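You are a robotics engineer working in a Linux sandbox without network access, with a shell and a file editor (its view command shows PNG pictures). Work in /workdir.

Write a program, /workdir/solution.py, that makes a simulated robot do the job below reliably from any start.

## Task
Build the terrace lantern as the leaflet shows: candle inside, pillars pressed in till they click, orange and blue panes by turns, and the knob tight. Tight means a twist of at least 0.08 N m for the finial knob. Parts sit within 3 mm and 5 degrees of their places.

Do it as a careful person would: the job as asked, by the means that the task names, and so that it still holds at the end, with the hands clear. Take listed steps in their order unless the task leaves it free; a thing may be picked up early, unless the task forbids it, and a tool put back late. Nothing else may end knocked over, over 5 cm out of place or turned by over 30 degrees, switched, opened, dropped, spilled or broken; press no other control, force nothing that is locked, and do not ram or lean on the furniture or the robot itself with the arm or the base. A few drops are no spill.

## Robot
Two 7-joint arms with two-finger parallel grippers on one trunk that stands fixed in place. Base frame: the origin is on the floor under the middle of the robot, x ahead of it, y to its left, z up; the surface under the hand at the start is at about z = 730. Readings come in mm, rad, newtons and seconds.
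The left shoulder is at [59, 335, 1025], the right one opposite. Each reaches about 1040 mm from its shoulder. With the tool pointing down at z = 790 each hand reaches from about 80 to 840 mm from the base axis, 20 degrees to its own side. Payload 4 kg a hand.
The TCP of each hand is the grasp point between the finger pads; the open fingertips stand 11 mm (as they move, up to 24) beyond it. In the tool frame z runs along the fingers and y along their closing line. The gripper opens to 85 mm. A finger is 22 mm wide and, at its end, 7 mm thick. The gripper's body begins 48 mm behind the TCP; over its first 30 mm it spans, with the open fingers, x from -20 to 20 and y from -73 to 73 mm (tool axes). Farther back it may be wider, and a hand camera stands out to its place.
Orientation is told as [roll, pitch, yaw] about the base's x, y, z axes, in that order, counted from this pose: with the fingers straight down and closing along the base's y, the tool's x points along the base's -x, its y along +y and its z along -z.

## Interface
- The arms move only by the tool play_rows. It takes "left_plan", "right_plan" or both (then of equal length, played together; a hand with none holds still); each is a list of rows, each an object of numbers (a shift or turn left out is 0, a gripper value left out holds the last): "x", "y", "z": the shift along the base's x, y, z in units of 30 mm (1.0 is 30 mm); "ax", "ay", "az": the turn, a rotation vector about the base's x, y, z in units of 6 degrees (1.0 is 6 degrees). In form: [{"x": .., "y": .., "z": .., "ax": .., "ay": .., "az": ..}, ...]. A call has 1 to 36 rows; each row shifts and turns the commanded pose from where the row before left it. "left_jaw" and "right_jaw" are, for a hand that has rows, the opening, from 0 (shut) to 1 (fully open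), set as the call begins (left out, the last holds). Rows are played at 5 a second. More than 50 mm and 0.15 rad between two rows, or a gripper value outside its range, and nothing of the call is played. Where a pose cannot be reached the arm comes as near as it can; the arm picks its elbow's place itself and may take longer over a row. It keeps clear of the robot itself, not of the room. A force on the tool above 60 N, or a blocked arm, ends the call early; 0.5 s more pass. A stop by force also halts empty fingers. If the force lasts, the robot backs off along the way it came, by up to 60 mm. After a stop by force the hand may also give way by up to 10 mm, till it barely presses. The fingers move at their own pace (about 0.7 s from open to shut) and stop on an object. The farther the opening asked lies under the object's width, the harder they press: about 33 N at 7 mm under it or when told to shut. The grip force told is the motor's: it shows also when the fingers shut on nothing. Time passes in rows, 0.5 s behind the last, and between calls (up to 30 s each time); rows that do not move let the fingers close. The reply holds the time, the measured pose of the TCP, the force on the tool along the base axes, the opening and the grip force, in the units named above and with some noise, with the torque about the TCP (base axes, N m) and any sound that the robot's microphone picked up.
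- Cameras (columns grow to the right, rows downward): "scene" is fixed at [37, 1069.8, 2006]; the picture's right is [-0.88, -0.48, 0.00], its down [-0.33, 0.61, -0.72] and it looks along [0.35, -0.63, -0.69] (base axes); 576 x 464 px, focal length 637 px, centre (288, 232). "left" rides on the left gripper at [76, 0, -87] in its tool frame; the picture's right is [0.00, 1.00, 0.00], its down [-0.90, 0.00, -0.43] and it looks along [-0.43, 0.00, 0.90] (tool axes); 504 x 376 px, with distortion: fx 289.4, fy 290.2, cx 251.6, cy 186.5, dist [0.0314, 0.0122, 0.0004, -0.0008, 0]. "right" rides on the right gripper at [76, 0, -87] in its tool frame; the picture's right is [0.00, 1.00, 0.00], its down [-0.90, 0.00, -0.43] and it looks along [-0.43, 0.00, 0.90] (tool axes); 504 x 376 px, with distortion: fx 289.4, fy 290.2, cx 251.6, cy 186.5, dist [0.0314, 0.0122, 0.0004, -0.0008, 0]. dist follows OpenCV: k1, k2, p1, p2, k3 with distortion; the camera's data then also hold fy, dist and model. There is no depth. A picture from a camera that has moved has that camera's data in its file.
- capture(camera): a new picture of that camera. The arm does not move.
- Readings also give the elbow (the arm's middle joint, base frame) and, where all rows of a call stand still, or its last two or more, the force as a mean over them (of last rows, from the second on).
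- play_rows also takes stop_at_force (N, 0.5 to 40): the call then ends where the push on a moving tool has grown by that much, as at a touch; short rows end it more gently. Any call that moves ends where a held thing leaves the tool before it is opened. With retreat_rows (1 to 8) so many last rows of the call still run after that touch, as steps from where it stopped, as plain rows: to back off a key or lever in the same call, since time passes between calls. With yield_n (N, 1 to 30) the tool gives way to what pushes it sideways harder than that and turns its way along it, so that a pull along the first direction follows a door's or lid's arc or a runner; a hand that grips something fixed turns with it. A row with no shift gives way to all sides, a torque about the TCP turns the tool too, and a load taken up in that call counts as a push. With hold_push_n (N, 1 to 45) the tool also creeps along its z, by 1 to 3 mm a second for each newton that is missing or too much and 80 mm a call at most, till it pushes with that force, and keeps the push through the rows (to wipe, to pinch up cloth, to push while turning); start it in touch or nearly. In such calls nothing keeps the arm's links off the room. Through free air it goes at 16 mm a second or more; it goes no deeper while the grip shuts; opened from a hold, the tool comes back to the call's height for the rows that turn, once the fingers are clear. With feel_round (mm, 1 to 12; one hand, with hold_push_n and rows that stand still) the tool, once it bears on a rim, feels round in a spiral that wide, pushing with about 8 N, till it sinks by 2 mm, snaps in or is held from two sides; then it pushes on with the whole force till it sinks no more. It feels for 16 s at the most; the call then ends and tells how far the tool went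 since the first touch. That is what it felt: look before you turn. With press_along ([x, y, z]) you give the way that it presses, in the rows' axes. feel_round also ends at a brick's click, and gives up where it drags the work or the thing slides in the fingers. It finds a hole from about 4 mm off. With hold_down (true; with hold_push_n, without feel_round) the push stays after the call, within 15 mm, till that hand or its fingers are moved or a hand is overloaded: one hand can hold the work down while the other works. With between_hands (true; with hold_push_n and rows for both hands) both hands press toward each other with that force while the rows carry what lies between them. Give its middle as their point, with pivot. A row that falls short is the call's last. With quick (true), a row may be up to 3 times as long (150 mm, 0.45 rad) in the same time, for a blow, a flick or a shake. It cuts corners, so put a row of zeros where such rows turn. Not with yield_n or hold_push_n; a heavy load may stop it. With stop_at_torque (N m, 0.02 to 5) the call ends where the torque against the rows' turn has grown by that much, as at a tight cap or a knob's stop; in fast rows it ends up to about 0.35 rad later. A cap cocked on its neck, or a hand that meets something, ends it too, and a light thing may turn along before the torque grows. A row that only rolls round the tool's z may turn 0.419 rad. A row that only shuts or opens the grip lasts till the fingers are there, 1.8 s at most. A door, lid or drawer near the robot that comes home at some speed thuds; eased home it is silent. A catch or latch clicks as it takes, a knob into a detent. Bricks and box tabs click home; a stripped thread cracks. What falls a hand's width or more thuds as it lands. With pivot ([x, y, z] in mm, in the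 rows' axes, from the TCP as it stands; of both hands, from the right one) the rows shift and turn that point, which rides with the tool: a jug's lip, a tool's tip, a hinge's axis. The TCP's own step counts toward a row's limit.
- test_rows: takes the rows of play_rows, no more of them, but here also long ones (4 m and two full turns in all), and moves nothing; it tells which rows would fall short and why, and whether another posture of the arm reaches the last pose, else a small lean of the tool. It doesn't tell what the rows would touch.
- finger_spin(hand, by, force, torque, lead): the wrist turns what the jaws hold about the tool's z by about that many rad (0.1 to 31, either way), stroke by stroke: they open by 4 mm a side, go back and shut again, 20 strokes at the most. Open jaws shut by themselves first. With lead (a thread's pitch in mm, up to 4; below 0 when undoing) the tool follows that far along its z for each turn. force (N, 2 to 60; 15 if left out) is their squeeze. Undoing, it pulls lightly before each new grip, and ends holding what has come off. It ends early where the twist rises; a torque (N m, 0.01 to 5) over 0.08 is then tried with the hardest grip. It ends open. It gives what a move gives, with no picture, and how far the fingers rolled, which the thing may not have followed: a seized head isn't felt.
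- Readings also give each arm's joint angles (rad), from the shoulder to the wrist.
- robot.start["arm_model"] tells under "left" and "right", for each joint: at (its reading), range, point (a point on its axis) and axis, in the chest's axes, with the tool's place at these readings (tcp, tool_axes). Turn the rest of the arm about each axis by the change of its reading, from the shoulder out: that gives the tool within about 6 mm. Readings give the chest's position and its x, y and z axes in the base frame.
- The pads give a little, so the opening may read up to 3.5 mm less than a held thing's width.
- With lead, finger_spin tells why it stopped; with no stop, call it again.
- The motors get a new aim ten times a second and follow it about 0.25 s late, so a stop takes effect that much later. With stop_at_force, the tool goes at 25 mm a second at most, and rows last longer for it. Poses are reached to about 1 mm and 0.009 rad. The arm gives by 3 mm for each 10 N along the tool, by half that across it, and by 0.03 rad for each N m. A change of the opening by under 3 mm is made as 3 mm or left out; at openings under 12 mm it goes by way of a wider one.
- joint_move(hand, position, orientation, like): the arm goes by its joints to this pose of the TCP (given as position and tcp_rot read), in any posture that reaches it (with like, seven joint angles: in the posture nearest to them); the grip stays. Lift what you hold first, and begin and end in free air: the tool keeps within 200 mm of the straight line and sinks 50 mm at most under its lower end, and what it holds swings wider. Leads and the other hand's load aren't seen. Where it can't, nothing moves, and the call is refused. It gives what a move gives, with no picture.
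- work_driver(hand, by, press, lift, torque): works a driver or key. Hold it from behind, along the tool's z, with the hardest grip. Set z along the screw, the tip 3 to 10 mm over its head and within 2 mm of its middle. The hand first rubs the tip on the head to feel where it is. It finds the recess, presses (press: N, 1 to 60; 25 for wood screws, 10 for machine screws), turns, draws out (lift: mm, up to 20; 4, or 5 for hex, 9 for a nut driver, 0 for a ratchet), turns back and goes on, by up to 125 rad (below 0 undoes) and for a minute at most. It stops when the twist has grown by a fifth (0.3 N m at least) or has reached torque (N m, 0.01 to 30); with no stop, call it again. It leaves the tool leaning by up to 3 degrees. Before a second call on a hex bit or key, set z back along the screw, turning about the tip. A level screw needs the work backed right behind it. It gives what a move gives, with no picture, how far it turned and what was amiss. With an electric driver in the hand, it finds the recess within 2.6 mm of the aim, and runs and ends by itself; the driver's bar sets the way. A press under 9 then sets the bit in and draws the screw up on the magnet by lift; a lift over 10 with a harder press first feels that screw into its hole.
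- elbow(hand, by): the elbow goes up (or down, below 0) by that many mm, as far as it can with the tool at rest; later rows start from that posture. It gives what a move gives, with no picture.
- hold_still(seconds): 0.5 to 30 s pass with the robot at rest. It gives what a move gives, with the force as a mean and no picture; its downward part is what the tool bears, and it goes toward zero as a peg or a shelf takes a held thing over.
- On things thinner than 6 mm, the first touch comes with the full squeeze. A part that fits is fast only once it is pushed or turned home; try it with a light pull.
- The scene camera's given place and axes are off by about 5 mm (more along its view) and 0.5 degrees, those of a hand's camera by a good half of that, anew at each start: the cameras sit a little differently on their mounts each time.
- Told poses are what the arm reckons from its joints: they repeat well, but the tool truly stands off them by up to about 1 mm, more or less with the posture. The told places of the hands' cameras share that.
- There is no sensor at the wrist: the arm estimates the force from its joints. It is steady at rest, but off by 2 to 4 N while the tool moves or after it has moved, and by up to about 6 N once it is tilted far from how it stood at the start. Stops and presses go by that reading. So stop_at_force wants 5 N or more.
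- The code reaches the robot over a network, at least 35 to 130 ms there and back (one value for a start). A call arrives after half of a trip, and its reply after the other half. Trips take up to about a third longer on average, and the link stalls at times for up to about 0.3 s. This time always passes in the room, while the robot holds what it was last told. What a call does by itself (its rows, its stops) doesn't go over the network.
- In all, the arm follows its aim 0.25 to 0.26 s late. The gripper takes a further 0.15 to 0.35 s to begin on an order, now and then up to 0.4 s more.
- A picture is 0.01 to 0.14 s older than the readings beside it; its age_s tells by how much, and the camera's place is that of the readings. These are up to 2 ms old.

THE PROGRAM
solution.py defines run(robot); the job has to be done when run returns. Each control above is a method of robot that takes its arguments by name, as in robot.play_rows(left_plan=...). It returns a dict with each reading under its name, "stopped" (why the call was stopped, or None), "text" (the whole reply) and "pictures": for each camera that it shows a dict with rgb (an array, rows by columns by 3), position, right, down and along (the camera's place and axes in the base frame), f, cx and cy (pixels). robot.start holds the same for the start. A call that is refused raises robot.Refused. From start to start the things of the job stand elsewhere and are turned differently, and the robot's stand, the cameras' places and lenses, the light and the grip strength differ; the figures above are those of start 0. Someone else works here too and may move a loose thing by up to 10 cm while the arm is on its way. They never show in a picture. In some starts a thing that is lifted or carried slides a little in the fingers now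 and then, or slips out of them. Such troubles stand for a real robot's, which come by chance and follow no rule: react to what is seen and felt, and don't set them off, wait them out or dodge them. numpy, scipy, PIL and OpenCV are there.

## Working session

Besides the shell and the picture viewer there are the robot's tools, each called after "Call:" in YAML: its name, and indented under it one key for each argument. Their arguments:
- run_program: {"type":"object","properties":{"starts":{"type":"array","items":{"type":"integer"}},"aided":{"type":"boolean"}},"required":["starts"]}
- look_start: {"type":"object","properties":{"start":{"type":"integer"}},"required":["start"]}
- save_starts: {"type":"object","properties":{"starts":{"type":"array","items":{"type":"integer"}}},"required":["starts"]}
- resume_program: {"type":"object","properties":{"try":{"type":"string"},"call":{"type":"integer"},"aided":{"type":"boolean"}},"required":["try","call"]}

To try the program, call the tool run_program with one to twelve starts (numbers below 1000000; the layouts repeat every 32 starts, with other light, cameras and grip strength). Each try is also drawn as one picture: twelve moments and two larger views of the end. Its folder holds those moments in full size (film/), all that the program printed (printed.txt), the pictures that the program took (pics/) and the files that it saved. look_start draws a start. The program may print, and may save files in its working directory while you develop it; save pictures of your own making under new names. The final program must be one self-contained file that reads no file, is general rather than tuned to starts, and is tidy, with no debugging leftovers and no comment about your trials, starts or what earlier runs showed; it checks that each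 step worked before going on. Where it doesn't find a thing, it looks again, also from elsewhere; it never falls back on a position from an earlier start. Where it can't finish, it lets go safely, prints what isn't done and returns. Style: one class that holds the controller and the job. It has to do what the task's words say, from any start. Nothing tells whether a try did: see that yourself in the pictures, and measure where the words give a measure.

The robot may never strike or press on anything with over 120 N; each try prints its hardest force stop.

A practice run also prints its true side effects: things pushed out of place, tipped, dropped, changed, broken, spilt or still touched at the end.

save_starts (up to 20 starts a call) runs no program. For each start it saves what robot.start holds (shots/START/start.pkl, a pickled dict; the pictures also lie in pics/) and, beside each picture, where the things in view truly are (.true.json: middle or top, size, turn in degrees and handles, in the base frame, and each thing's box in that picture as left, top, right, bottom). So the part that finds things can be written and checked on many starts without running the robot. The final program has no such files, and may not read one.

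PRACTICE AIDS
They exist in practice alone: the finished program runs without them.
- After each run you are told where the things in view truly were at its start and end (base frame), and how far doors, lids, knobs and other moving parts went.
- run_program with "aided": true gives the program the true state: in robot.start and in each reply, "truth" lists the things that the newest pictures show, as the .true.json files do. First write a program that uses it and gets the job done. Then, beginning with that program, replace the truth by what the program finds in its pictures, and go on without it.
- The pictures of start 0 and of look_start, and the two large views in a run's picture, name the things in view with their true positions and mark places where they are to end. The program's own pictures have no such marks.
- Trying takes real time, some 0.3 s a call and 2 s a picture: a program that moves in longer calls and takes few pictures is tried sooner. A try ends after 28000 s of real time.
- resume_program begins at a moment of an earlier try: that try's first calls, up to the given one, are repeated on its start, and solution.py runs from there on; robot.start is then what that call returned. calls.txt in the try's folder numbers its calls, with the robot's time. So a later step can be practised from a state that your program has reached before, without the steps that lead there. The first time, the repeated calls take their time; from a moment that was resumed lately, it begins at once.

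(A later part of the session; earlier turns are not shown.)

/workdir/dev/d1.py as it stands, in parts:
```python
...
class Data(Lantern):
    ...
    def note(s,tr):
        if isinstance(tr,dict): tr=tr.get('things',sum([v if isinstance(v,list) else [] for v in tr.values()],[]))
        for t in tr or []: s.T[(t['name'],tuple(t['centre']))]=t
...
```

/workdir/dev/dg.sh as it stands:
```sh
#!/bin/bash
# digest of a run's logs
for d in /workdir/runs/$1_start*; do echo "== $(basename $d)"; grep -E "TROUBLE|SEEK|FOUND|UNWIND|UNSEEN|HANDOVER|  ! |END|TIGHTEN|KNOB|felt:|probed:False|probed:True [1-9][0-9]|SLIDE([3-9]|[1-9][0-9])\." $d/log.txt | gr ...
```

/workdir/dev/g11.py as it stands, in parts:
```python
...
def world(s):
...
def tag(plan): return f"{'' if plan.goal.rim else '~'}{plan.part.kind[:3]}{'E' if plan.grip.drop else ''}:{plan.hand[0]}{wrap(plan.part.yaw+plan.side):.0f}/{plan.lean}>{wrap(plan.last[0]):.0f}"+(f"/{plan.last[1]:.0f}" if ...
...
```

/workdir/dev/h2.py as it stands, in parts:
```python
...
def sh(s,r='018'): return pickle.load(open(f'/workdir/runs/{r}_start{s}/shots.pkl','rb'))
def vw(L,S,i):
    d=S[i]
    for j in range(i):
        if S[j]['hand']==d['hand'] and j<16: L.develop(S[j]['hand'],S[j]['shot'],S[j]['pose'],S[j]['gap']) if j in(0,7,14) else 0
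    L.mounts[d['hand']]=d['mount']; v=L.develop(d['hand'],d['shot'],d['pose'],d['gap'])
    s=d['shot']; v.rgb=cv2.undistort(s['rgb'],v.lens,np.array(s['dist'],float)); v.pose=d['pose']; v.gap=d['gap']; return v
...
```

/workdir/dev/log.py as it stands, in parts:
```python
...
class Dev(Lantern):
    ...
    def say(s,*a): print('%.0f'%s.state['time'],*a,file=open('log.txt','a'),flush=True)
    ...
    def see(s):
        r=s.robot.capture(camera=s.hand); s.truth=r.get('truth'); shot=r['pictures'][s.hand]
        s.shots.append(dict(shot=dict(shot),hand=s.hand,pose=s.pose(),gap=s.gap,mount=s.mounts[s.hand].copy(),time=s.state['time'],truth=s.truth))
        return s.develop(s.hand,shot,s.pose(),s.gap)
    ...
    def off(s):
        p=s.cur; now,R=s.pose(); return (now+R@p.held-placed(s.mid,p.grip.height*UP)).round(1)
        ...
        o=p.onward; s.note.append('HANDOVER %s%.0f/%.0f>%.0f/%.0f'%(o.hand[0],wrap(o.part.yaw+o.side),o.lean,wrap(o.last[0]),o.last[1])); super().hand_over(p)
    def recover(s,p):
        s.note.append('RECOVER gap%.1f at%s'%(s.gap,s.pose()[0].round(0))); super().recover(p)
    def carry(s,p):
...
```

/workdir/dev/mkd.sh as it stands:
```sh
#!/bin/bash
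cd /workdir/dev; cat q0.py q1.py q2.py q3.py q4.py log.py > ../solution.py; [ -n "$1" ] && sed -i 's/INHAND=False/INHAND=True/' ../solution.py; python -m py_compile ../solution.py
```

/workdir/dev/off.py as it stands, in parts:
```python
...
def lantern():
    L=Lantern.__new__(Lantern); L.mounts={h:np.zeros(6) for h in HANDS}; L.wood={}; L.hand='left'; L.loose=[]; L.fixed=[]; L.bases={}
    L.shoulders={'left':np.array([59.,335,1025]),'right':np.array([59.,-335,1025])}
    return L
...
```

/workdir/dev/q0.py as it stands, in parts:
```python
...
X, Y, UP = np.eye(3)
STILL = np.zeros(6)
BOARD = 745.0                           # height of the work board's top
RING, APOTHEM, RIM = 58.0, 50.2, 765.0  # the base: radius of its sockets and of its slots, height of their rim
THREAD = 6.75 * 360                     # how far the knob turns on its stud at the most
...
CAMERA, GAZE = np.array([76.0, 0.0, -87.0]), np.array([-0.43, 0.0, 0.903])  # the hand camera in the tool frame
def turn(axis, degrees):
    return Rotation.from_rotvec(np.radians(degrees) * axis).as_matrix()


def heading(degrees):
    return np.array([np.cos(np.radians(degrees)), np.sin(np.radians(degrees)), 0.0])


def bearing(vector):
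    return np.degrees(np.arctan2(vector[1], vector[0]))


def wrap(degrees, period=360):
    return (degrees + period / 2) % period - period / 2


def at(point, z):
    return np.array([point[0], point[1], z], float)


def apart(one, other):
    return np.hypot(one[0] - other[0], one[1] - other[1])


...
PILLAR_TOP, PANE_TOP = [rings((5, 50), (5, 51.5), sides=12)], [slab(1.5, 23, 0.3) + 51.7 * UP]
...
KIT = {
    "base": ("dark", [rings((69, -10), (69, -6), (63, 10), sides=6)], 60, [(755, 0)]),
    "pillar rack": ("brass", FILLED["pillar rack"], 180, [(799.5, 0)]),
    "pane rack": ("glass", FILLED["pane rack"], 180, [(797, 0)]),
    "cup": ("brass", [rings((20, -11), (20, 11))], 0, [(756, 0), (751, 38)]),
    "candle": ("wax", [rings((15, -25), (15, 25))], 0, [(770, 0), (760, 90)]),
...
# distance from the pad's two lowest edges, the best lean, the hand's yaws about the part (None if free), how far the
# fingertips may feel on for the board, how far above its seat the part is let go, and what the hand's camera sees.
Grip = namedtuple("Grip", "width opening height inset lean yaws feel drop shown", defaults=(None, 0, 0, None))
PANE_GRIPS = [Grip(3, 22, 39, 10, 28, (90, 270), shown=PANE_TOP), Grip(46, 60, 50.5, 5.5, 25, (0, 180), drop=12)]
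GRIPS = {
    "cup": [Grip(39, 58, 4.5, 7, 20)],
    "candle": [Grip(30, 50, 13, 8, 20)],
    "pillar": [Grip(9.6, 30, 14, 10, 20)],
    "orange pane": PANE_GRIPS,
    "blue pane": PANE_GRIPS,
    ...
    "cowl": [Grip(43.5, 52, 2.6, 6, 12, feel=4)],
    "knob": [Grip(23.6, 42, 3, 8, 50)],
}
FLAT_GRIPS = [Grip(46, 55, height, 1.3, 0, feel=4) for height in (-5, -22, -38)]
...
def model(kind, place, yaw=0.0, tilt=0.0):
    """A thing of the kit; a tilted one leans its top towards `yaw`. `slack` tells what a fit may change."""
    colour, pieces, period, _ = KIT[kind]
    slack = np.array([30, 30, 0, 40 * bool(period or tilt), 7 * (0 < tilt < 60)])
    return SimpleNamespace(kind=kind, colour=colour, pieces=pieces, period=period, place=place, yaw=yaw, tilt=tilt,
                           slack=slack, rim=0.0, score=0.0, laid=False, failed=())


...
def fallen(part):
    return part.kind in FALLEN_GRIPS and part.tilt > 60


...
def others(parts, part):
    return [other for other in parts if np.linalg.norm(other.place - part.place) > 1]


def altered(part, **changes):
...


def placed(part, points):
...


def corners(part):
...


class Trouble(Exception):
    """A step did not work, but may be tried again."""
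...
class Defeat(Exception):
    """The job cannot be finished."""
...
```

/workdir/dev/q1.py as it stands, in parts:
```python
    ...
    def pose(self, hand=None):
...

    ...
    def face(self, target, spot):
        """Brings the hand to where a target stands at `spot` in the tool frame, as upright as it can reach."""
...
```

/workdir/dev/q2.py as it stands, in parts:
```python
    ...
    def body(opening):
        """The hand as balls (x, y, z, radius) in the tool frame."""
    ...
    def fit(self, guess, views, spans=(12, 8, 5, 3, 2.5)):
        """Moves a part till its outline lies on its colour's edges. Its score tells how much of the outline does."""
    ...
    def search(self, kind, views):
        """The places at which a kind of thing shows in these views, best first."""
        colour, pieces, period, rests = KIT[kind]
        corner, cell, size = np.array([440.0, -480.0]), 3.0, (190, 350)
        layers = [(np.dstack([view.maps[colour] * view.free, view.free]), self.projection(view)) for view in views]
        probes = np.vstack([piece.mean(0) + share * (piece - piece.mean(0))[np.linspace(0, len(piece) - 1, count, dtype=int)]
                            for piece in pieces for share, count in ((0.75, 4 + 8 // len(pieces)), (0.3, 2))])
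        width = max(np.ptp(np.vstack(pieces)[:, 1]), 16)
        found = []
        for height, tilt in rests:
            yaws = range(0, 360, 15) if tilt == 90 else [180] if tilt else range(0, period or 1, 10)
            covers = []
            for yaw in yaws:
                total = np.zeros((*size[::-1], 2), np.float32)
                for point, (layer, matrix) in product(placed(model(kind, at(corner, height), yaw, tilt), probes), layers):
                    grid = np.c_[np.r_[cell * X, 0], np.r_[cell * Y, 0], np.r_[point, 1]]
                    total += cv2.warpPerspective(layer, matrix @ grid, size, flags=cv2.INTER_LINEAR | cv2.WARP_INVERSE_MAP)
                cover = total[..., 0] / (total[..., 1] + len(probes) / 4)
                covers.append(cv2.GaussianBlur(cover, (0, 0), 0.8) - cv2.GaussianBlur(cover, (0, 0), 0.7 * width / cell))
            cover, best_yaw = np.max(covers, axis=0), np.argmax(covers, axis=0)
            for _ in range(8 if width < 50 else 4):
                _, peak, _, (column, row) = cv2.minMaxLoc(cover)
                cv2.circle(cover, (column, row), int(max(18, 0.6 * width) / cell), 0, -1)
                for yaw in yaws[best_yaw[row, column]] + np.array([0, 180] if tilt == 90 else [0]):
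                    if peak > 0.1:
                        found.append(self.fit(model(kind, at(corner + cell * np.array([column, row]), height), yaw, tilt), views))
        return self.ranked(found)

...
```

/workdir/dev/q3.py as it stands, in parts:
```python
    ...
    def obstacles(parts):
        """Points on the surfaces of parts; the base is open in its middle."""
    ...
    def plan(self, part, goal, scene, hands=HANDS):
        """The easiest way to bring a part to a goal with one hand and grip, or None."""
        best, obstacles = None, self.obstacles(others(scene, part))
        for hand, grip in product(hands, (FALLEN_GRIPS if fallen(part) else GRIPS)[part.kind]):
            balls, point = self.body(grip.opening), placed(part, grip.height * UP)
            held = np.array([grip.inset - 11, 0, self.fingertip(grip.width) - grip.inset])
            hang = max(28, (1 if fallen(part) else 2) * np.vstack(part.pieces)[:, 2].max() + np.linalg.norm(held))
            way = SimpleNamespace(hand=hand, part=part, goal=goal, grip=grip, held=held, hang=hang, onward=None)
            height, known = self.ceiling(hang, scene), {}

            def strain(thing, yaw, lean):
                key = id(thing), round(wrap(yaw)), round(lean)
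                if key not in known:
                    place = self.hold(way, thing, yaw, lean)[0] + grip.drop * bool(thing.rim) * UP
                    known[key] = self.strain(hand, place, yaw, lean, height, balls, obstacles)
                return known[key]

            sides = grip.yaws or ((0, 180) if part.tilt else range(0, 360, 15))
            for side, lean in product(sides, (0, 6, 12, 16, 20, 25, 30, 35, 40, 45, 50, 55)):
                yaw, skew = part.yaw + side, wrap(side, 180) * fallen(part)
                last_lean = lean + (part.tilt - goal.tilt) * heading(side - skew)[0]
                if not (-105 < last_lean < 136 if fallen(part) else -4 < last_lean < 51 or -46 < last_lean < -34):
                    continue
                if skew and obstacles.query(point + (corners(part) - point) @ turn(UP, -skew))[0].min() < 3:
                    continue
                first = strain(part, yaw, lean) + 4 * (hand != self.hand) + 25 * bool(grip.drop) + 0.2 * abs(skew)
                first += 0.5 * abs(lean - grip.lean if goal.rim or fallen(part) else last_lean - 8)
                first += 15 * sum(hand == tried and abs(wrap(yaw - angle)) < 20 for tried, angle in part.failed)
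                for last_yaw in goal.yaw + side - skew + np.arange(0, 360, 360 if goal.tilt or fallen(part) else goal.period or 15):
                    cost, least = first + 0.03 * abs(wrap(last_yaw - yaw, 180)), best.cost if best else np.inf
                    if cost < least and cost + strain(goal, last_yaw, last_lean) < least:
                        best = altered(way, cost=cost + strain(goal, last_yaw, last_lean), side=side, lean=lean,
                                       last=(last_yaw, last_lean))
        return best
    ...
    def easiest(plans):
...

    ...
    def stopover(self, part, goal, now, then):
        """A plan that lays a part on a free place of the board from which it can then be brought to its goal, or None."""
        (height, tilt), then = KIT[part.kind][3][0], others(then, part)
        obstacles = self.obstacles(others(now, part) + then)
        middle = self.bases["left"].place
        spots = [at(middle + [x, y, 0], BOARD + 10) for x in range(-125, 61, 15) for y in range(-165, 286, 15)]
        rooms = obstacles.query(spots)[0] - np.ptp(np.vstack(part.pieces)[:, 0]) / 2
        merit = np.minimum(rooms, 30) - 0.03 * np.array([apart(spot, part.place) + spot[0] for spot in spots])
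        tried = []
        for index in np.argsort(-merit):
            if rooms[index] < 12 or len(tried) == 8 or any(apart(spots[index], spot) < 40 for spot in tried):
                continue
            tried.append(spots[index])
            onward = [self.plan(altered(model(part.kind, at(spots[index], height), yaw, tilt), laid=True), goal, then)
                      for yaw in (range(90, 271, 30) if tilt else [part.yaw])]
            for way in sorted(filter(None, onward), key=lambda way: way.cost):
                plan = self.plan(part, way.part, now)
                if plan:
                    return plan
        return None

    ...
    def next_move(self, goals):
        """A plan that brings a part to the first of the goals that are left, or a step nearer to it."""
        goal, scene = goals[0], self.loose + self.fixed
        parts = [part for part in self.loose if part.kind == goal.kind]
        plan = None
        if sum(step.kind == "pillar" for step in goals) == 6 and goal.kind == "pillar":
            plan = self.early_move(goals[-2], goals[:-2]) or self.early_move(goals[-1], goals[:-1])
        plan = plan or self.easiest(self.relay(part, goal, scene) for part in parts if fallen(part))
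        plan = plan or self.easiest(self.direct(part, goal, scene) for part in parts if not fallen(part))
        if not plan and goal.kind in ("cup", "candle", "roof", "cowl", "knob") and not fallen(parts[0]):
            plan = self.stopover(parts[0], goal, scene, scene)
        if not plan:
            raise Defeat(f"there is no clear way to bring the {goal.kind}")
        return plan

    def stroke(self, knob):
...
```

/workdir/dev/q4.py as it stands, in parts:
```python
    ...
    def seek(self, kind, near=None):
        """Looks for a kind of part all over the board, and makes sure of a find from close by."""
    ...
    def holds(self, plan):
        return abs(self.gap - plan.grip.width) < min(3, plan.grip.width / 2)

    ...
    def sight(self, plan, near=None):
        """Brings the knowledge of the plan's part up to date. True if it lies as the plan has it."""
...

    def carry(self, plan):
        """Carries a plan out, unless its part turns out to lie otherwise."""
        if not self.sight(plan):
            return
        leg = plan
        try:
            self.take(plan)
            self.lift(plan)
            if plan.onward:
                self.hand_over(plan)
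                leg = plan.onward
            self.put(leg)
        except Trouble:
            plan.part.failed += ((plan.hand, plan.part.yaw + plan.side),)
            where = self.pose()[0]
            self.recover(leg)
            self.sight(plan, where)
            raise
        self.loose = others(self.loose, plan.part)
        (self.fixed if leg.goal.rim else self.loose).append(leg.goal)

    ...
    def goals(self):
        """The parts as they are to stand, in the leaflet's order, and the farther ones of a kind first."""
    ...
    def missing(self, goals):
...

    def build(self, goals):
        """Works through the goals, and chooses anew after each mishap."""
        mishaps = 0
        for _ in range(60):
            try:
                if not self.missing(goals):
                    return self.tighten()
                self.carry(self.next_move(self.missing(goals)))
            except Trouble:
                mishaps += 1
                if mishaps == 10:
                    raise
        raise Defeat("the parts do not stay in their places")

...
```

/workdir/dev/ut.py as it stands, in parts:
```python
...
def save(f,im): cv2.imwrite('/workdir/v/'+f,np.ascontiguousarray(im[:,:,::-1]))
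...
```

```bash
cd /workdir/dev && grep -E "cowl|roof" ../runs/027_start210/log.txt | cut -c1-330; grep -h " cowl [lr]" ../runs/02[0-7]_start*/log.txt | sed -E 's/ q-?[0-9.,-]+//g; s/#[0-9]+ //g' | cut -c1-170; cat > h10.py <<'E'
from h2 import *
L=lantern(); S=sh(210,'027'); ims=[]
for i in (36,37,39):
    v=vw(L,S,i); ims.append(v.rgb[::-1,::-1]); print(i,v.pose[0].round(1),S[i]['time'])
save('a.png',np.hstack(ims))
E
python h10.py; ls ../runs/027_start210/film
```

```text
52 found roof(734,-277,y0,t0,s0.96) cup(524,-14,y0,t0,s1.00) cand(698,214,y0,t0,s0.96) cowl(697,63,y0,t0,s1.00) knob(573,-135,y32,t90,s1.00) ppppppbobboo 0.52
557 roof r15/20>15/20 #35 d[-1.3  0.4] s1.00 q-0.1,-0.0,0.7,0.2 held[ 0.2 -0.2] gap27.9/22N at[0.8 0.3 0. ] end[0.8 0.3 0. ] q-0.0,0.1,0.8,-0.2
594   SEEK cowl [694.2 -59.6 941.6] #39
657 TROUBLE cowl l-30/20>-30/20 #36 d[1.5 2.3] s1.00 q0.1,-0.2,0.6,0.3 held[0.2 0.6] gap43.9/22N #37 under[1.4 0.2] at[ 0.3 -0.3  6.8] RECOVER gap31.6 at[694. -60. 942.] #38 UNSEEN the cowl is not to be seen
532 cowl r15/12>30/12 d[0.  0.3] s1.00 held[-0.6 -0.3] gap42.4/24N under[ 0.2 -0.8] true[([0.6, -0.3, -0.9], 4)] at[0.7 0.5 0.7] end[0.7 0.5 0.7]
601 cowl r35/12>30/12 d[-1.9 -0.4] s1.00 held[-1.3  0.6] gap42.3/35N under[-1.1 -0.2] true[([-0.2, -0.5, 0.5], 0)] at[-0.1 -0.9  0.3] end[-0.1 -0.9  0.3]
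687 TROUBLE cowl r30/12>30/12 d[0.4 1.1] s0.65 held[ 1.6 -4. ] gap42.3/36N RECOVER gap42.3 at[664. -78. 996.] d[-0.  -0.3] s0.65 the roof does not show on the lantern
557 cowl r29/16>30/16 d[ 0.7 -1.7] s1.00 held[-0.7  0.7] gap42.8/38N under[ 0.3 -0.5] true[([0.6, 0.7, -0.6], 0)] at[-0.1  0.4  0.5] end[-0.1  0.4  0.5]
623 cowl l-15/20>-15/20 d[-0.5  1.4] s1.00 held[-0.7 -0.1] gap42.4/21N under[0.5 0.2] true[([1.5, 0.1, 0.3], 0)] at[0.1 0.  0.3] end[0.1 0.  0.3]
582 cowl l-30/16>-30/16 d[0.3 0.7] s1.00 held[-0.9  0.5] gap43.9/34N under[0.4 0.4] true[([0.3, 0.2, 0.1], 1)] at[0.1 0.7 0.7] end[0.1 0.7 0.7]
610 cowl l-16/20>-15/20 UNSEEN
637 cowl l-30/30>-30/30 d[0.4 0.4] s1.00 held[-1.5  0.9] gap43.7/38N under[1.2 0.3] true[([-0.1, 0.6, 0.5], 1)] at[ 0.4 -0.4  0.3] end[ 0.4 -0.4  0.3]
612 cowl l-15/16>-15/16 d[-0.6 -0.2] s1.00 held[-1.4  0.4] gap42.5/43N under[ 0.4 -0.7] true[([1.6, -0.8, -0.1], 0)] at[ 0.7 -0.2 18.2] SLIDE1.2 RIM[ 0.7 -0.2 17. ] felt:
543 cowl l-15/20>-15/20 d[0.2 0.2] s1.00 held[-1.9  0.3] gap42.5/38N under[-0.4 -0.9] at[0.4 0.  0.4] end[0.4 0.  0.4]
514 cowl l-30/12>-30/12 d[-0.6 -0.4] s1.00 held[-0.3  0.2] gap44.0/36N under[ 0.3 -0.3] at[ 0.1 -0.2  0.4] end[ 0.1 -0.2  0.4]
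576 cowl r60/12>30/12 d[-0.3 -0.8] s1.00 held[-0.7  0.4] gap42.5/26N under[ 0.  -1.5] at[-0.3 -0.3  0.4] end[-0.3 -0.3  0.4]
562 cowl r30/20>30/20 d[0.1 0.4] s1.00 held[-0.1  1. ] gap43.2/22N under[0.9 0.4] at[0.8 0.3 0.3] end[0.8 0.3 0.3]
627 cowl l-12/12>-15/12 d[-1.1  0.1] s1.00 held[-1.5  0.2] gap42.7/44N under[ 0.5 -0.7] at[0.  0.1 0.2] end[0.  0.1 0.2]
629 cowl l-15/20>-15/20 d[ 0.8 -0.8] s1.00 held[0.3 0.9] gap42.5/41N under[0.1 0.2] at[ 0.  -0.  -0.1] end[ 0.  -0.  -0.1]
521 cowl l-30/12>-15/12 d[-0.3  0.1] s1.00 held[-1.1 -0. ] gap43.9/36N under[-0.2 -0.7] at[-0.4  0.5  0.3] end[-0.4  0.5  0.3]
537 cowl l-30/20>-30/20 d[0.9 1. ] s1.00 held[-1.4  0.6] gap44.0/43N under[-0.2 -0.3] at[ 0.  -0.6  0.3] end[ 0.  -0.6  0.3]
529 cowl l-30/12>-15/12 d[0.2 0.2] s1.00 held[-0.5  0.1] gap44.0/36N under[0.8 0.3] at[-0.1  0.5  0.5] end[-0.1  0.5  0.5]
567 cowl r45/12>30/12 d[-3.8 -6.3] s1.00 held[-0.6 -0.1] gap42.8/24N under[ 0.3 -0.5] at[0.1 0.4 0.3] end[0.1 0.4 0.3]
560 cowl r46/12>30/12 d[-0.3 -1.8] s1.00 held[-1.6  0.1] gap42.4/25N under[0.4 0.1] at[-0.4  0.8  0.2] end[-0.4  0.8  0.2]
548 cowl l-15/20>-15/20 d[-1.2  0.8] s1.00 held[-1.1  0.9] gap42.3/39N under[0.3 0.4] at[0.2 0.5 0.1] end[0.2 0.5 0.1]
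527 cowl l-15/20>-15/20 d[-2.5  1.3] s1.00 held[-0.7 -0.5] gap42.4/24N under[-0.1  0. ] at[0.3 0.2 0.9] end[0.3 0.2 0.9]
495 cowl l-30/12>-30/12 d[0.1 0.7] s1.00 held[-0.1 -0.1] gap44.0/42N under[0.8 0.2] at[0.6 0.  0.5] end[0.6 0.  0.5]
657 TROUBLE cowl l-30/20>-30/20 d[1.5 2.3] s1.00 held[0.2 0.6] gap43.9/22N under[1.4 0.2] at[ 0.3 -0.3  6.8] RECOVER gap31.6 at[694. -60. 942.] UNSEEN the cowl is not to 
36 [696.3  63.7 818.6] 565.4
37 [663.8 -43.  967.1] 579.8
39 [ 609.9  -43.4 1053.9] 596.4
00_0s.png
01_24s.png
02_63s.png
03_87s.png
04_125s.png
05_158s.png
06_221s.png
07_279s.png
08_386s.png
09_478s.png
10_622s.png
11_660s.png
```

View /workdir/v/a.png

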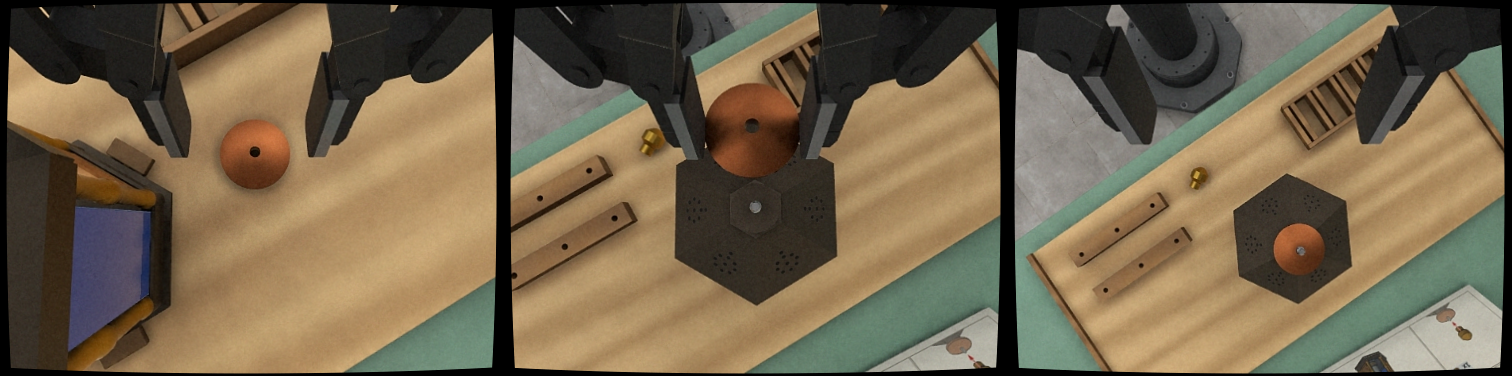

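```bash
cd /workdir/dev && cat > ed.py <<'E'
def edit(f,*pairs):
    s=open(f).read()
    for a,b in zip(pairs[::2],pairs[1::2]):
        assert s.count(a)==1,(s.count(a),a)
        s=s.replace(a,b)
    open(f,'w').write(s)
E
python - <<'E'
from ed import edit
edit('q4.py','''            where = self.pose()[0]
            self.recover(leg)
            self.sight(plan, where)
            raise
''','''            where, held = self.pose()[0], self.holds(leg)
            self.recover(leg)
            if held or not self.landed(leg, where):
                self.sight(plan, where)
                raise
''','''    def carry(self, plan):
''','''    def landed(self, plan, where):
        """True if a part that has left the fingers over its seat has dropped into it, and needs no pressing."""
        goal = plan.goal
        if not goal.rim or goal.kind == "pillar" or apart(where, goal.place) > 40:
            return False
        self.face(goal.place, CAMERA + 200 * GAZE)
        seen = self.fit(altered(goal, pieces=PANE_TOP if "pane" in goal.kind else goal.pieces), [self.see()], (8, 5, 3, 2.5))
        return seen.score > 0.72 and apart(seen.place, goal.place) < 3 and abs(seen.yaw - goal.yaw) < 5

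    def carry(self, plan):
''','''                self.carry(self.next_move(self.missing(goals)))
''','''                self.carry(self.next_move(self.missing(goals)) or self.review(self.missing(goals)[0].kind))
''','''    def build(self, goals):
''','''    def review(self, kind):
        """Looks anew at a part that cannot be brought from where it seemed to lie."""
        part = max((part for part in self.loose if part.kind == kind), key=fallen)
        self.loose = others(self.loose, part)
        self.loose.append(self.seek(kind, part.place))
        raise Trouble(f"there is no clear way to bring the {kind}")

    def build(self, goals):
''')
edit('q3.py','''        if not plan:
            raise Defeat(f"there is no clear way to bring the {goal.kind}")
        return plan
''','''        return plan
''','''"""A plan that brings a part to the first of the goals that are left, or a step nearer to it."""''','''"""A plan that brings a part to the first of the goals that are left, or a step nearer to it, or None."""''')
edit('q2.py','''                    if peak > 0.1:
                        found.append(self.fit(model(kind, at(corner + cell * np.array([column, row]), height), yaw, tilt), views))
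''','''                    guess = model(kind, at(corner + cell * np.array([column, row]), height), yaw, tilt)
                    if peak > 0.1 and (not guess.slack[4] or guess.place[0] < self.bases["left"].place[0] - EDGE):
                        found.append(self.fit(guess, views))
''')
edit('q0.py','''BOARD = 745.0                           # height of the work board's top
''','''BOARD, EDGE = 745.0, 155.0              # the work board: height of its top, and where before the base its edge begins
''')
edit('log.py','''    def recover(s,p):
''','''    def landed(s,p,w):
        r=super().landed(p,w); s.note.append('LANDED:%s'%r); return r
    def recover(s,p):
''')
E
cat g11.py; cat h7.py | head -30
```

```text
from off import *
import sys
def world(s):
    o=origin(s); L=lantern(); T=truth(s)
    b=model('base',o+[694,-10,755]); L.bases={'left':b,'right':b}; L.fixed=[b]
    for k,c,y in (('pillar rack',[594,-205,799.5],0),('pane rack',[589,185,797],90)):
        r=model(k,o+c,y); L.fixed.append(altered(r,pieces=RACKS[k].wood))
        for i,seat in enumerate(RACKS[k].seats): L.loose.append(altered(model('pillar' if 'pil' in k else ('blue pane' if i in (0,2,3) else 'orange pane'),placed(r,seat),y),pieces=[RACKS[k].shown]))
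    rng=np.random.default_rng(s)
    for k,dflt in (('roof',[734,-225]),('cup',[699,190]),('candle',[699,265]),('cowl',[699,115]),('knob',[570,-75])):
        t=[t for t in T if (t['name']==k if k=='candle' else k in t['name'])]; h,tl=KIT[k][3][0]
        if not t: p=model(k,at(o[:2]+dflt,h),rng.uniform(0,360) if k in('knob','roof') else 0,tl)
        else:
            t=t[0]; tilted=10<t['tilt']<80; h,tl=KIT[k][3][int(tilted)]
            p=model(k,at(t['centre'],h),180 if tilted else rng.uniform(0,360) if k=='knob' else t['yaw'] if k=='roof' else 0,t['tilt'] if tilted else tl)
        L.loose.append(p)
    return L
def tag(plan): return f"{'' if plan.goal.rim else '~'}{plan.part.kind[:3]}{'E' if plan.grip.drop else ''}:{plan.hand[0]}{wrap(plan.part.yaw+plan.side):.0f}/{plan.lean}>{wrap(plan.last[0]):.0f}"+(f"/{plan.last[1]:.0f}" if plan.last[1]!=plan.lean else '')+f"({plan.cost:.0f})"
def dry(s):
    L=world(s); out=[]
    def carry(plan):
        L.hand=plan.hand; L.loose=others(L.loose,plan.part); (L.fixed if plan.goal.rim else L.loose).append(plan.goal); out.append(tag(plan))
    L.carry=carry; L.tighten=lambda: out.append(str(np.round(L.stroke(L.fixed[-1])[1:]))); t0=time.time()
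    try: L.build(L.goals())
    except Defeat as e: out.append('!!!! '+str(e))
    print(s,'%.0fs'%(time.time()-t0),' '.join(o for o in out if len(sys.argv)>1 and sys.argv[1]=='v' or o[0] in '!' or o[0]!='[' and int(o.split('(')[-1][:-1])>(34 if 'E' in o else 22)),sum(o[0]=='~' for o in out),flush=True)
if __name__=='__main__':
    for s in (map(int,sys.argv[2:]) if len(sys.argv)>1 else range(32)): dry(s)
from g11 import *
rng=np.random.default_rng(1); res={}
for n in range(45):
    s=int(rng.integers(32)); L=world(s); G=L.goals(); kind=['pillar','orange pane','candle'][n%3]; k={'pillar':int(rng.integers(2,8)),'orange pane':int(rng.integers(8,14)),'candle':1}[kind]; kind=G[k].kind
    for g in G[:k+1]:
        p=next(p for p in L.loose if p.kind==g.kind); L.loose=others(L.loose,p)
    L.fixed+=G[:k]; ob=L.obstacles(L.loose+L.fixed); b=L.bases['left'].place
    while 1:
        p=model(kind,at(b+[rng.uniform(-150,60),rng.uniform(-200,250),0],KIT[kind][3][-1][0]),rng.uniform(0,360),90)
        if ob.query(L.obstacles([p]).data)[0].min()>1.5 and apart(p.place,b)>70: break
    L.loose.append(p); t=time.time(); pl=L.relay(p,G[k],L.loose+L.fixed)
    print(s,k,(p.place-b)[:2].round().astype(int),int(wrap(p.yaw)),(tag(pl)+' '+tag(pl.onward)) if pl else 'NONE '+kind+' room %.0f'%ob.query(L.obstacles([p]).data)[0].min(),'%.0fs'%(time.time()-t))
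```

```bash
cd /workdir/dev && cat > h11.py <<'E'
from g11 import *
def trial(s,kind,rng):
    L=world(s); out=[]; st={'moved':None}; b=L.bases['left'].place
    def carry(plan):
        if plan.part.kind==kind and st['moved'] is None:
            rest=others(L.loose,plan.part); ob=L.obstacles(rest+L.fixed)
            for _ in range(300):
                p=altered(plan.part,place=plan.part.place+rng.uniform(45,100)*heading(rng.uniform(0,360)))
                if p.slack[4]: p=model(kind,at(p.place,KIT[kind][3][0][0]))
                r=np.ptp(np.vstack(p.pieces)[:,0])/2
                if -175+r<p.place[0]-b[0]<150-r and abs(p.place[1]-b[1])<350-r and apart(p.place,b)>70+r and ob.query(L.obstacles([p]).data)[0].min()>6: break
            else: p=plan.part
            st['moved']=p; st['room']=ob.query(L.obstacles([p]).data)[0].min(); L.loose=rest+[p]; return
        L.hand=plan.hand; L.loose=others(L.loose,plan.part); (L.fixed if plan.goal.rim else L.loose).append(plan.goal); out.append(tag(plan))
    def review(k): raise Defeat('no way '+k)
    L.carry=carry; L.review=review; L.tighten=lambda: 0
    try: L.build(L.goals()); return 1
    except Defeat as e: print(s,kind,(st['moved'].place-b)[:2].round(),'bx',b[:2],'room %.0f'%st['room'],'y%.0f'%st['moved'].yaw,e,flush=True); return 0
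if __name__=='__main__':
    rng=np.random.default_rng(int(sys.argv[1])); R={}
    for s in range(int(sys.argv[1])%2,32,2):
        for kind in ('cup','candle','roof','cowl','knob'): R.setdefault(kind,[]).append(trial(s,kind,rng))
    print({k:'%d/%d'%(sum(v),len(v)) for k,v in R.items()})
E
(OMP_NUM_THREADS=1 timeout 570 python h11.py 0 > o0.txt & OMP_NUM_THREADS=1 timeout 570 python h11.py 1 > o1.txt; wait); cat o0.txt o1.txt
```

```text
4 knob [-76. -57.] bx [694. -60.] room 17 y340 no way knob
8 knob [-78. -68.] bx [744.  90.] room 26 y118 no way knob
10 knob [-163. -140.] bx [694.  90.] room 6 y344 no way knob
14 knob [-61. -57.] bx [744.  90.] room 8 y299 no way knob
13 knob [-38. -84.] bx [744.  40.] room 21 y311 no way knob
17 knob [-81. -15.] bx [744. 140.] room 10 y304 no way knob
```

```bash
cd /workdir/dev && cat > h12.py <<'E'
from g11 import *
rng=np.random.default_rng(0); cases=[]
for n in range(60):
    s=int(rng.integers(32)); L=world(s); G=L.goals(); b=L.bases['left'].place; L.fixed+=G[:-1]; L.loose=[]; ob=L.obstacles(L.fixed)
    while 1:
        p=model('knob',at(b+rng.uniform(85,200)*heading(rng.uniform(0,360)),757),rng.uniform(0,360),90)
        if -160<p.place[0]-b[0]<130 and ob.query(L.obstacles([p]).data)[0].min()>4: break
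    cases.append((L,G,p))
base=list(GRIPS['knob'])
for name,extra in (('plain',[]),('30',[Grip(26,46,3,8,20,(30,-30,150,210))]),('30,60,90',[Grip(26,46,3,8,20,(30,-30,150,210)),Grip(30,50,0,8,20,(60,-60,120,240,90,270))])):
    GRIPS['knob']=base+extra; out=[]; keep=[]
    for L,G,p in cases:
        L.loose=[p]
        if not L.next_move(G[-1:]): out.append('%d@%d/%d'%(apart(p.place,L.bases['left'].place),bearing(p.place-L.bases['left'].place),wrap(p.yaw))); keep.append((L,G,p))
    cases=keep; print(name,len(out),*out,flush=True)
E
python - <<'E'
from ed import edit
edit('q3.py','''                yaw, skew = part.yaw + side, wrap(side, 180) * fallen(part)
''','''                yaw, skew = part.yaw + side, wrap(side, 180) * (part.tilt > 60)
''','''                if skew and obstacles.query(''','''                if skew and (goal.rim or obstacles.query(''','''[0].min() < 3:''','''[0].min() < 3):''')
E
time OMP_NUM_THREADS=1 timeout 570 python h12.py
```

```text
plain 26 116@14/5 88@44/-118 140@-39/-23 180@-76/86 91@121/54 151@107/-118 86@-49/-6 146@159/-24 143@-25/23 99@103/-148 126@28/-125 124@-1/113 121@67/-117 93@179/-92 93@25/-47 142@58/-117 107@-69/175 198@65/-13 175@-72/116 85@-92/-53 165@105/-83 139@154/152 99@-98/100 106@-49/-156 122@63/-117 93@88/-153
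30 12 116@14/5 140@-39/-23 91@121/54 86@-49/-6 126@28/-125 124@-1/113 121@67/-117 93@25/-47 198@65/-13 85@-92/-53 139@154/152 93@88/-153
real	9m30.007s
user	9m11.514s
sys	0m17.082s
```

```bash
cd /workdir/dev && python - <<'E'
from ed import edit
edit('q3.py','''wrap(side, 180) * (part.tilt > 60)
''','''wrap(side, 180) * fallen(part)
''','''                if skew and (goal.rim or obstacles.query(point + (corners(part) - point) @ turn(UP, -skew))[0].min() < 3):
''','''                if skew and obstacles.query(point + (corners(part) - point) @ turn(UP, -skew))[0].min() < 3:
''','''            balls, point = self.body(grip.opening), placed(part, grip.height * UP)
''','''            if goal.rim and grip.play > 3:
                continue
            balls, point = self.body(grip.opening), placed(part, grip.height * UP)
''')
edit('q0.py','''    "knob": [Grip(23.6, 42, 3, 8, 50)],
''','''    "knob": [Grip(23.6, 42, 3, 8, 50), Grip(28, 46, 2, 8, 20, [yaw for yaw in range(0, 360, 30) if yaw % 180], play=7)],
''','''# fingertips may feel on for the board, how far above its seat the part is let go, and what the hand's camera sees.
Grip = namedtuple("Grip", "width opening height inset lean yaws feel drop shown", defaults=(None, 0, 0, None))
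''','''# fingertips may feel on for the board, how far above its seat the part is let go, what the hand's camera sees, and
# how much the width may be off. A grip with much play serves only to lay a part down elsewhere.
Grip = namedtuple("Grip", "width opening height inset lean yaws feel drop shown play", defaults=(None, 0, 0, None, 3))
''','''Grip(3, 22, 39, 10, 28, (90, 270), shown=PANE_TOP)''','''Grip(3, 22, 39, 10, 28, (90, 270), shown=PANE_TOP, play=1.5)''')
edit('q4.py','''< min(3, plan.grip.width / 2)''','''< plan.grip.play''')
edit('q3.py','''+ 25 * bool(grip.drop) + 0.2 * abs(skew)''','''+ 25 * bool(grip.drop or grip.play > 3) + 0.2 * abs(skew)''')
E
cat > x5.py <<'E'

class X5(Dev):
    def build(s,goals):
        g=GRIPS['knob'][1]; rng=np.random.default_rng(1); b=s.bases['left'].place
        for side in (30,60,90,120,150,60,120,90):
            GRIPS['knob']=[g._replace(yaws=[side,360-side,180-side,180+side])]
            for k in range(3):
                p=next(p for p in s.loose if p.kind=='knob'); sc=s.loose+s.fixed
                ob=s.obstacles(others(sc,p)); spots=sorted((at(b+[x,y,0],757) for x in range(-125,0,15) for y in range(-100,100,15)),key=lambda q:-ob.query(q)[0])
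                plan=s.easiest(s.plan(p,model('knob',spots[0],y,90),sc) for y in range(0,360,30))
                if not plan: s.say('noplan',side); break
                try: s.carry(plan)
                except Trouble: break
                if not any(q is p or q is plan.part for q in s.loose): break
def run(robot):
    X5(robot).run()
E
cat q0.py q1.py q2.py q3.py q4.py log.py x5.py > ../solution.py; sed -i 's/^for name,extra in .*/for name,extra in (("all",[]),):/' h12.py;  (OMP_NUM_THREADS=1 python h12.py > o0.txt &)
```

```text
(no output)
```

Call:
run_program:
  starts: [202]

```text
start 202: the program ran to its end; ended at 254 s after 178 calls; force stops 0; side effects: none; picture: runs/028_start202/film.png
truly, at the start (base frame, mm): candle cup middle [544.0, 91.0, 756.0], turned -164.0 degrees; candle middle [699.0, 365.0, 770.0], turned -90.0 degrees; orange glass pane middle [589.0, 380.0, 797.0], turned 0.0 degrees; blue glass pane middle [589.0, 304.0, 797.0], turned 0.0 degrees; orange glass pane middle [589.0, 342.0, 797.0], turned 0.0 degrees; blue glass pane middle [589.0, 266.0, 797.0], turned 0.0 degrees; orange glass pane middle [589.0, 228.0, 797.0], turned 0.0 degrees; blue glass pane middle [589.0, 190.0, 797.0], turned 0.0 degrees; lantern roof middle [747.0, -162.0, 786.0], turned 39.0 degrees; copper cowl middle [699.0, 215.0, 749.0], turned -90.0 degrees; lantern pillar middle [564.0, -45.0, 799.0], turned -90.0 degrees; lantern pillar middle [564.0, -105.0, 799.0], turned -90.0 degrees; lantern pillar middle [564.0, -165.0, 799.0], turned -90.0 degrees; lantern pillar middle [624.0, -45.0, 799.0], turned -90.0 degrees; lantern pillar middle [624.0, -105.0, 799.0], turned -90.0 degrees; lantern pillar middle [624.0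, -165.0, 799.0], turned -90.0 degrees
truly, at the end (base frame, mm): candle cup middle [544.0, 91.0, 756.0], turned -164.0 degrees; candle middle [699.0, 365.0, 770.0], turned -90.0 degrees; orange glass pane middle [589.0, 380.0, 797.0], turned 0.0 degrees; blue glass pane middle [589.0, 304.0, 797.0], turned 0.0 degrees; orange glass pane middle [589.0, 342.0, 797.0], turned 0.0 degrees; blue glass pane middle [589.0, 266.0, 797.0], turned 0.0 degrees; orange glass pane middle [589.0, 228.0, 797.0], turned 0.0 degrees; blue glass pane middle [589.0, 190.0, 797.0], turned 0.0 degrees; lantern roof middle [747.0, -162.0, 786.0], turned 39.0 degrees; copper cowl middle [699.0, 215.0, 749.0], turned -90.0 degrees; lantern pillar middle [564.0, -45.0, 799.0], turned -90.0 degrees; lantern pillar middle [564.0, -105.0, 799.0], turned -90.0 degrees; lantern pillar middle [564.0, -165.0, 799.0], turned -90.0 degrees; lantern pillar middle [624.0, -45.0, 799.0], turned -90.0 degrees; lantern pillar middle [624.0, -105.0, 799.0], turned -90.0 degrees; lantern pillar middle [624.0, -165.0, 799.0], turned -90.0 degrees
```

```bash
cd /workdir/dev && ./mkd.sh; sed -E 's/ q-?[0-9.,-]+//g' ../runs/028_start202/log.txt | tail -n +3 | cut -c1-200; cat o0.txt
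```

```text
50   SEEK roof None #16
62   FOUND [ 748. -162.  786.] y9 t0 s0.95
62 found roof(748,-162,y9,t0,s0.95) cup(544,90,y0,t0,s1.00) cand(699,365,y0,t0,s1.00) cowl(698,215,y0,t0,s1.00) knob(537,1,y147,t90,s1.00) ppppppbobboo 0.59
86 ~knob r-3/6>30/6 #18 d[-0.2  0.2] s0.89 held[-0.1  0.1] gap24.8/42N end[-0.4  0.1  0. ]
110 ~knob r60/6>30/6 #19 d[-0.1  4.1] s0.97 held[ 0.2 -0.5] gap32.0/43N end[ 0.1 -0.2 -0.2]
133 ~knob r60/6>30/6 #20 d[0.3 2.1] s1.00 held[-0.1 -0.4] gap31.7/43N end[ 0.1  0.4 -0.1]
155 ~knob r60/6>30/6 #21 d[0.2 2.1] s1.00 held[0.1 0.2] gap32.0/42N end[-0.1 -0.1  0.1]
178 ~knob r60/6>30/6 #22 d[0.1 2.2] s0.97 held[0.2 0.5] gap24.3/42N end[ 0.2  0.4 -0. ]
201 ~knob r0/6>30/6 #23 d[ 1.  -0.8] s1.00 held[-0.2  0.2] gap31.7/43N end[0.  0.4 0.1]
225 ~knob r30/6>30/6 #24 d[-0.2  2.4] s1.00 held[-0.1 -0.1] gap32.0/44N end[ 0.1 -0.2 -0.3]
248 ~knob r0/6>30/6 #25 d[-0.1  1.8] s0.98 held[0.4 0.1] gap32.0/43N end[0.3 0.1 0. ]
254 END cpu 22
all 4 116@14/5 86@-49/-6 124@-1/113 93@25/-47
```

```bash
cd /workdir/dev && sed -i 's/Grip(28, 46, 2, 8, 20,/Grip(28, 46, 1, 8, 20,/' q0.py && sed -i 's/SEEK|FOUND/SEEK|LANDED|FOUND/' dg.sh && ./mkd.sh
```

```text
(no output)
```

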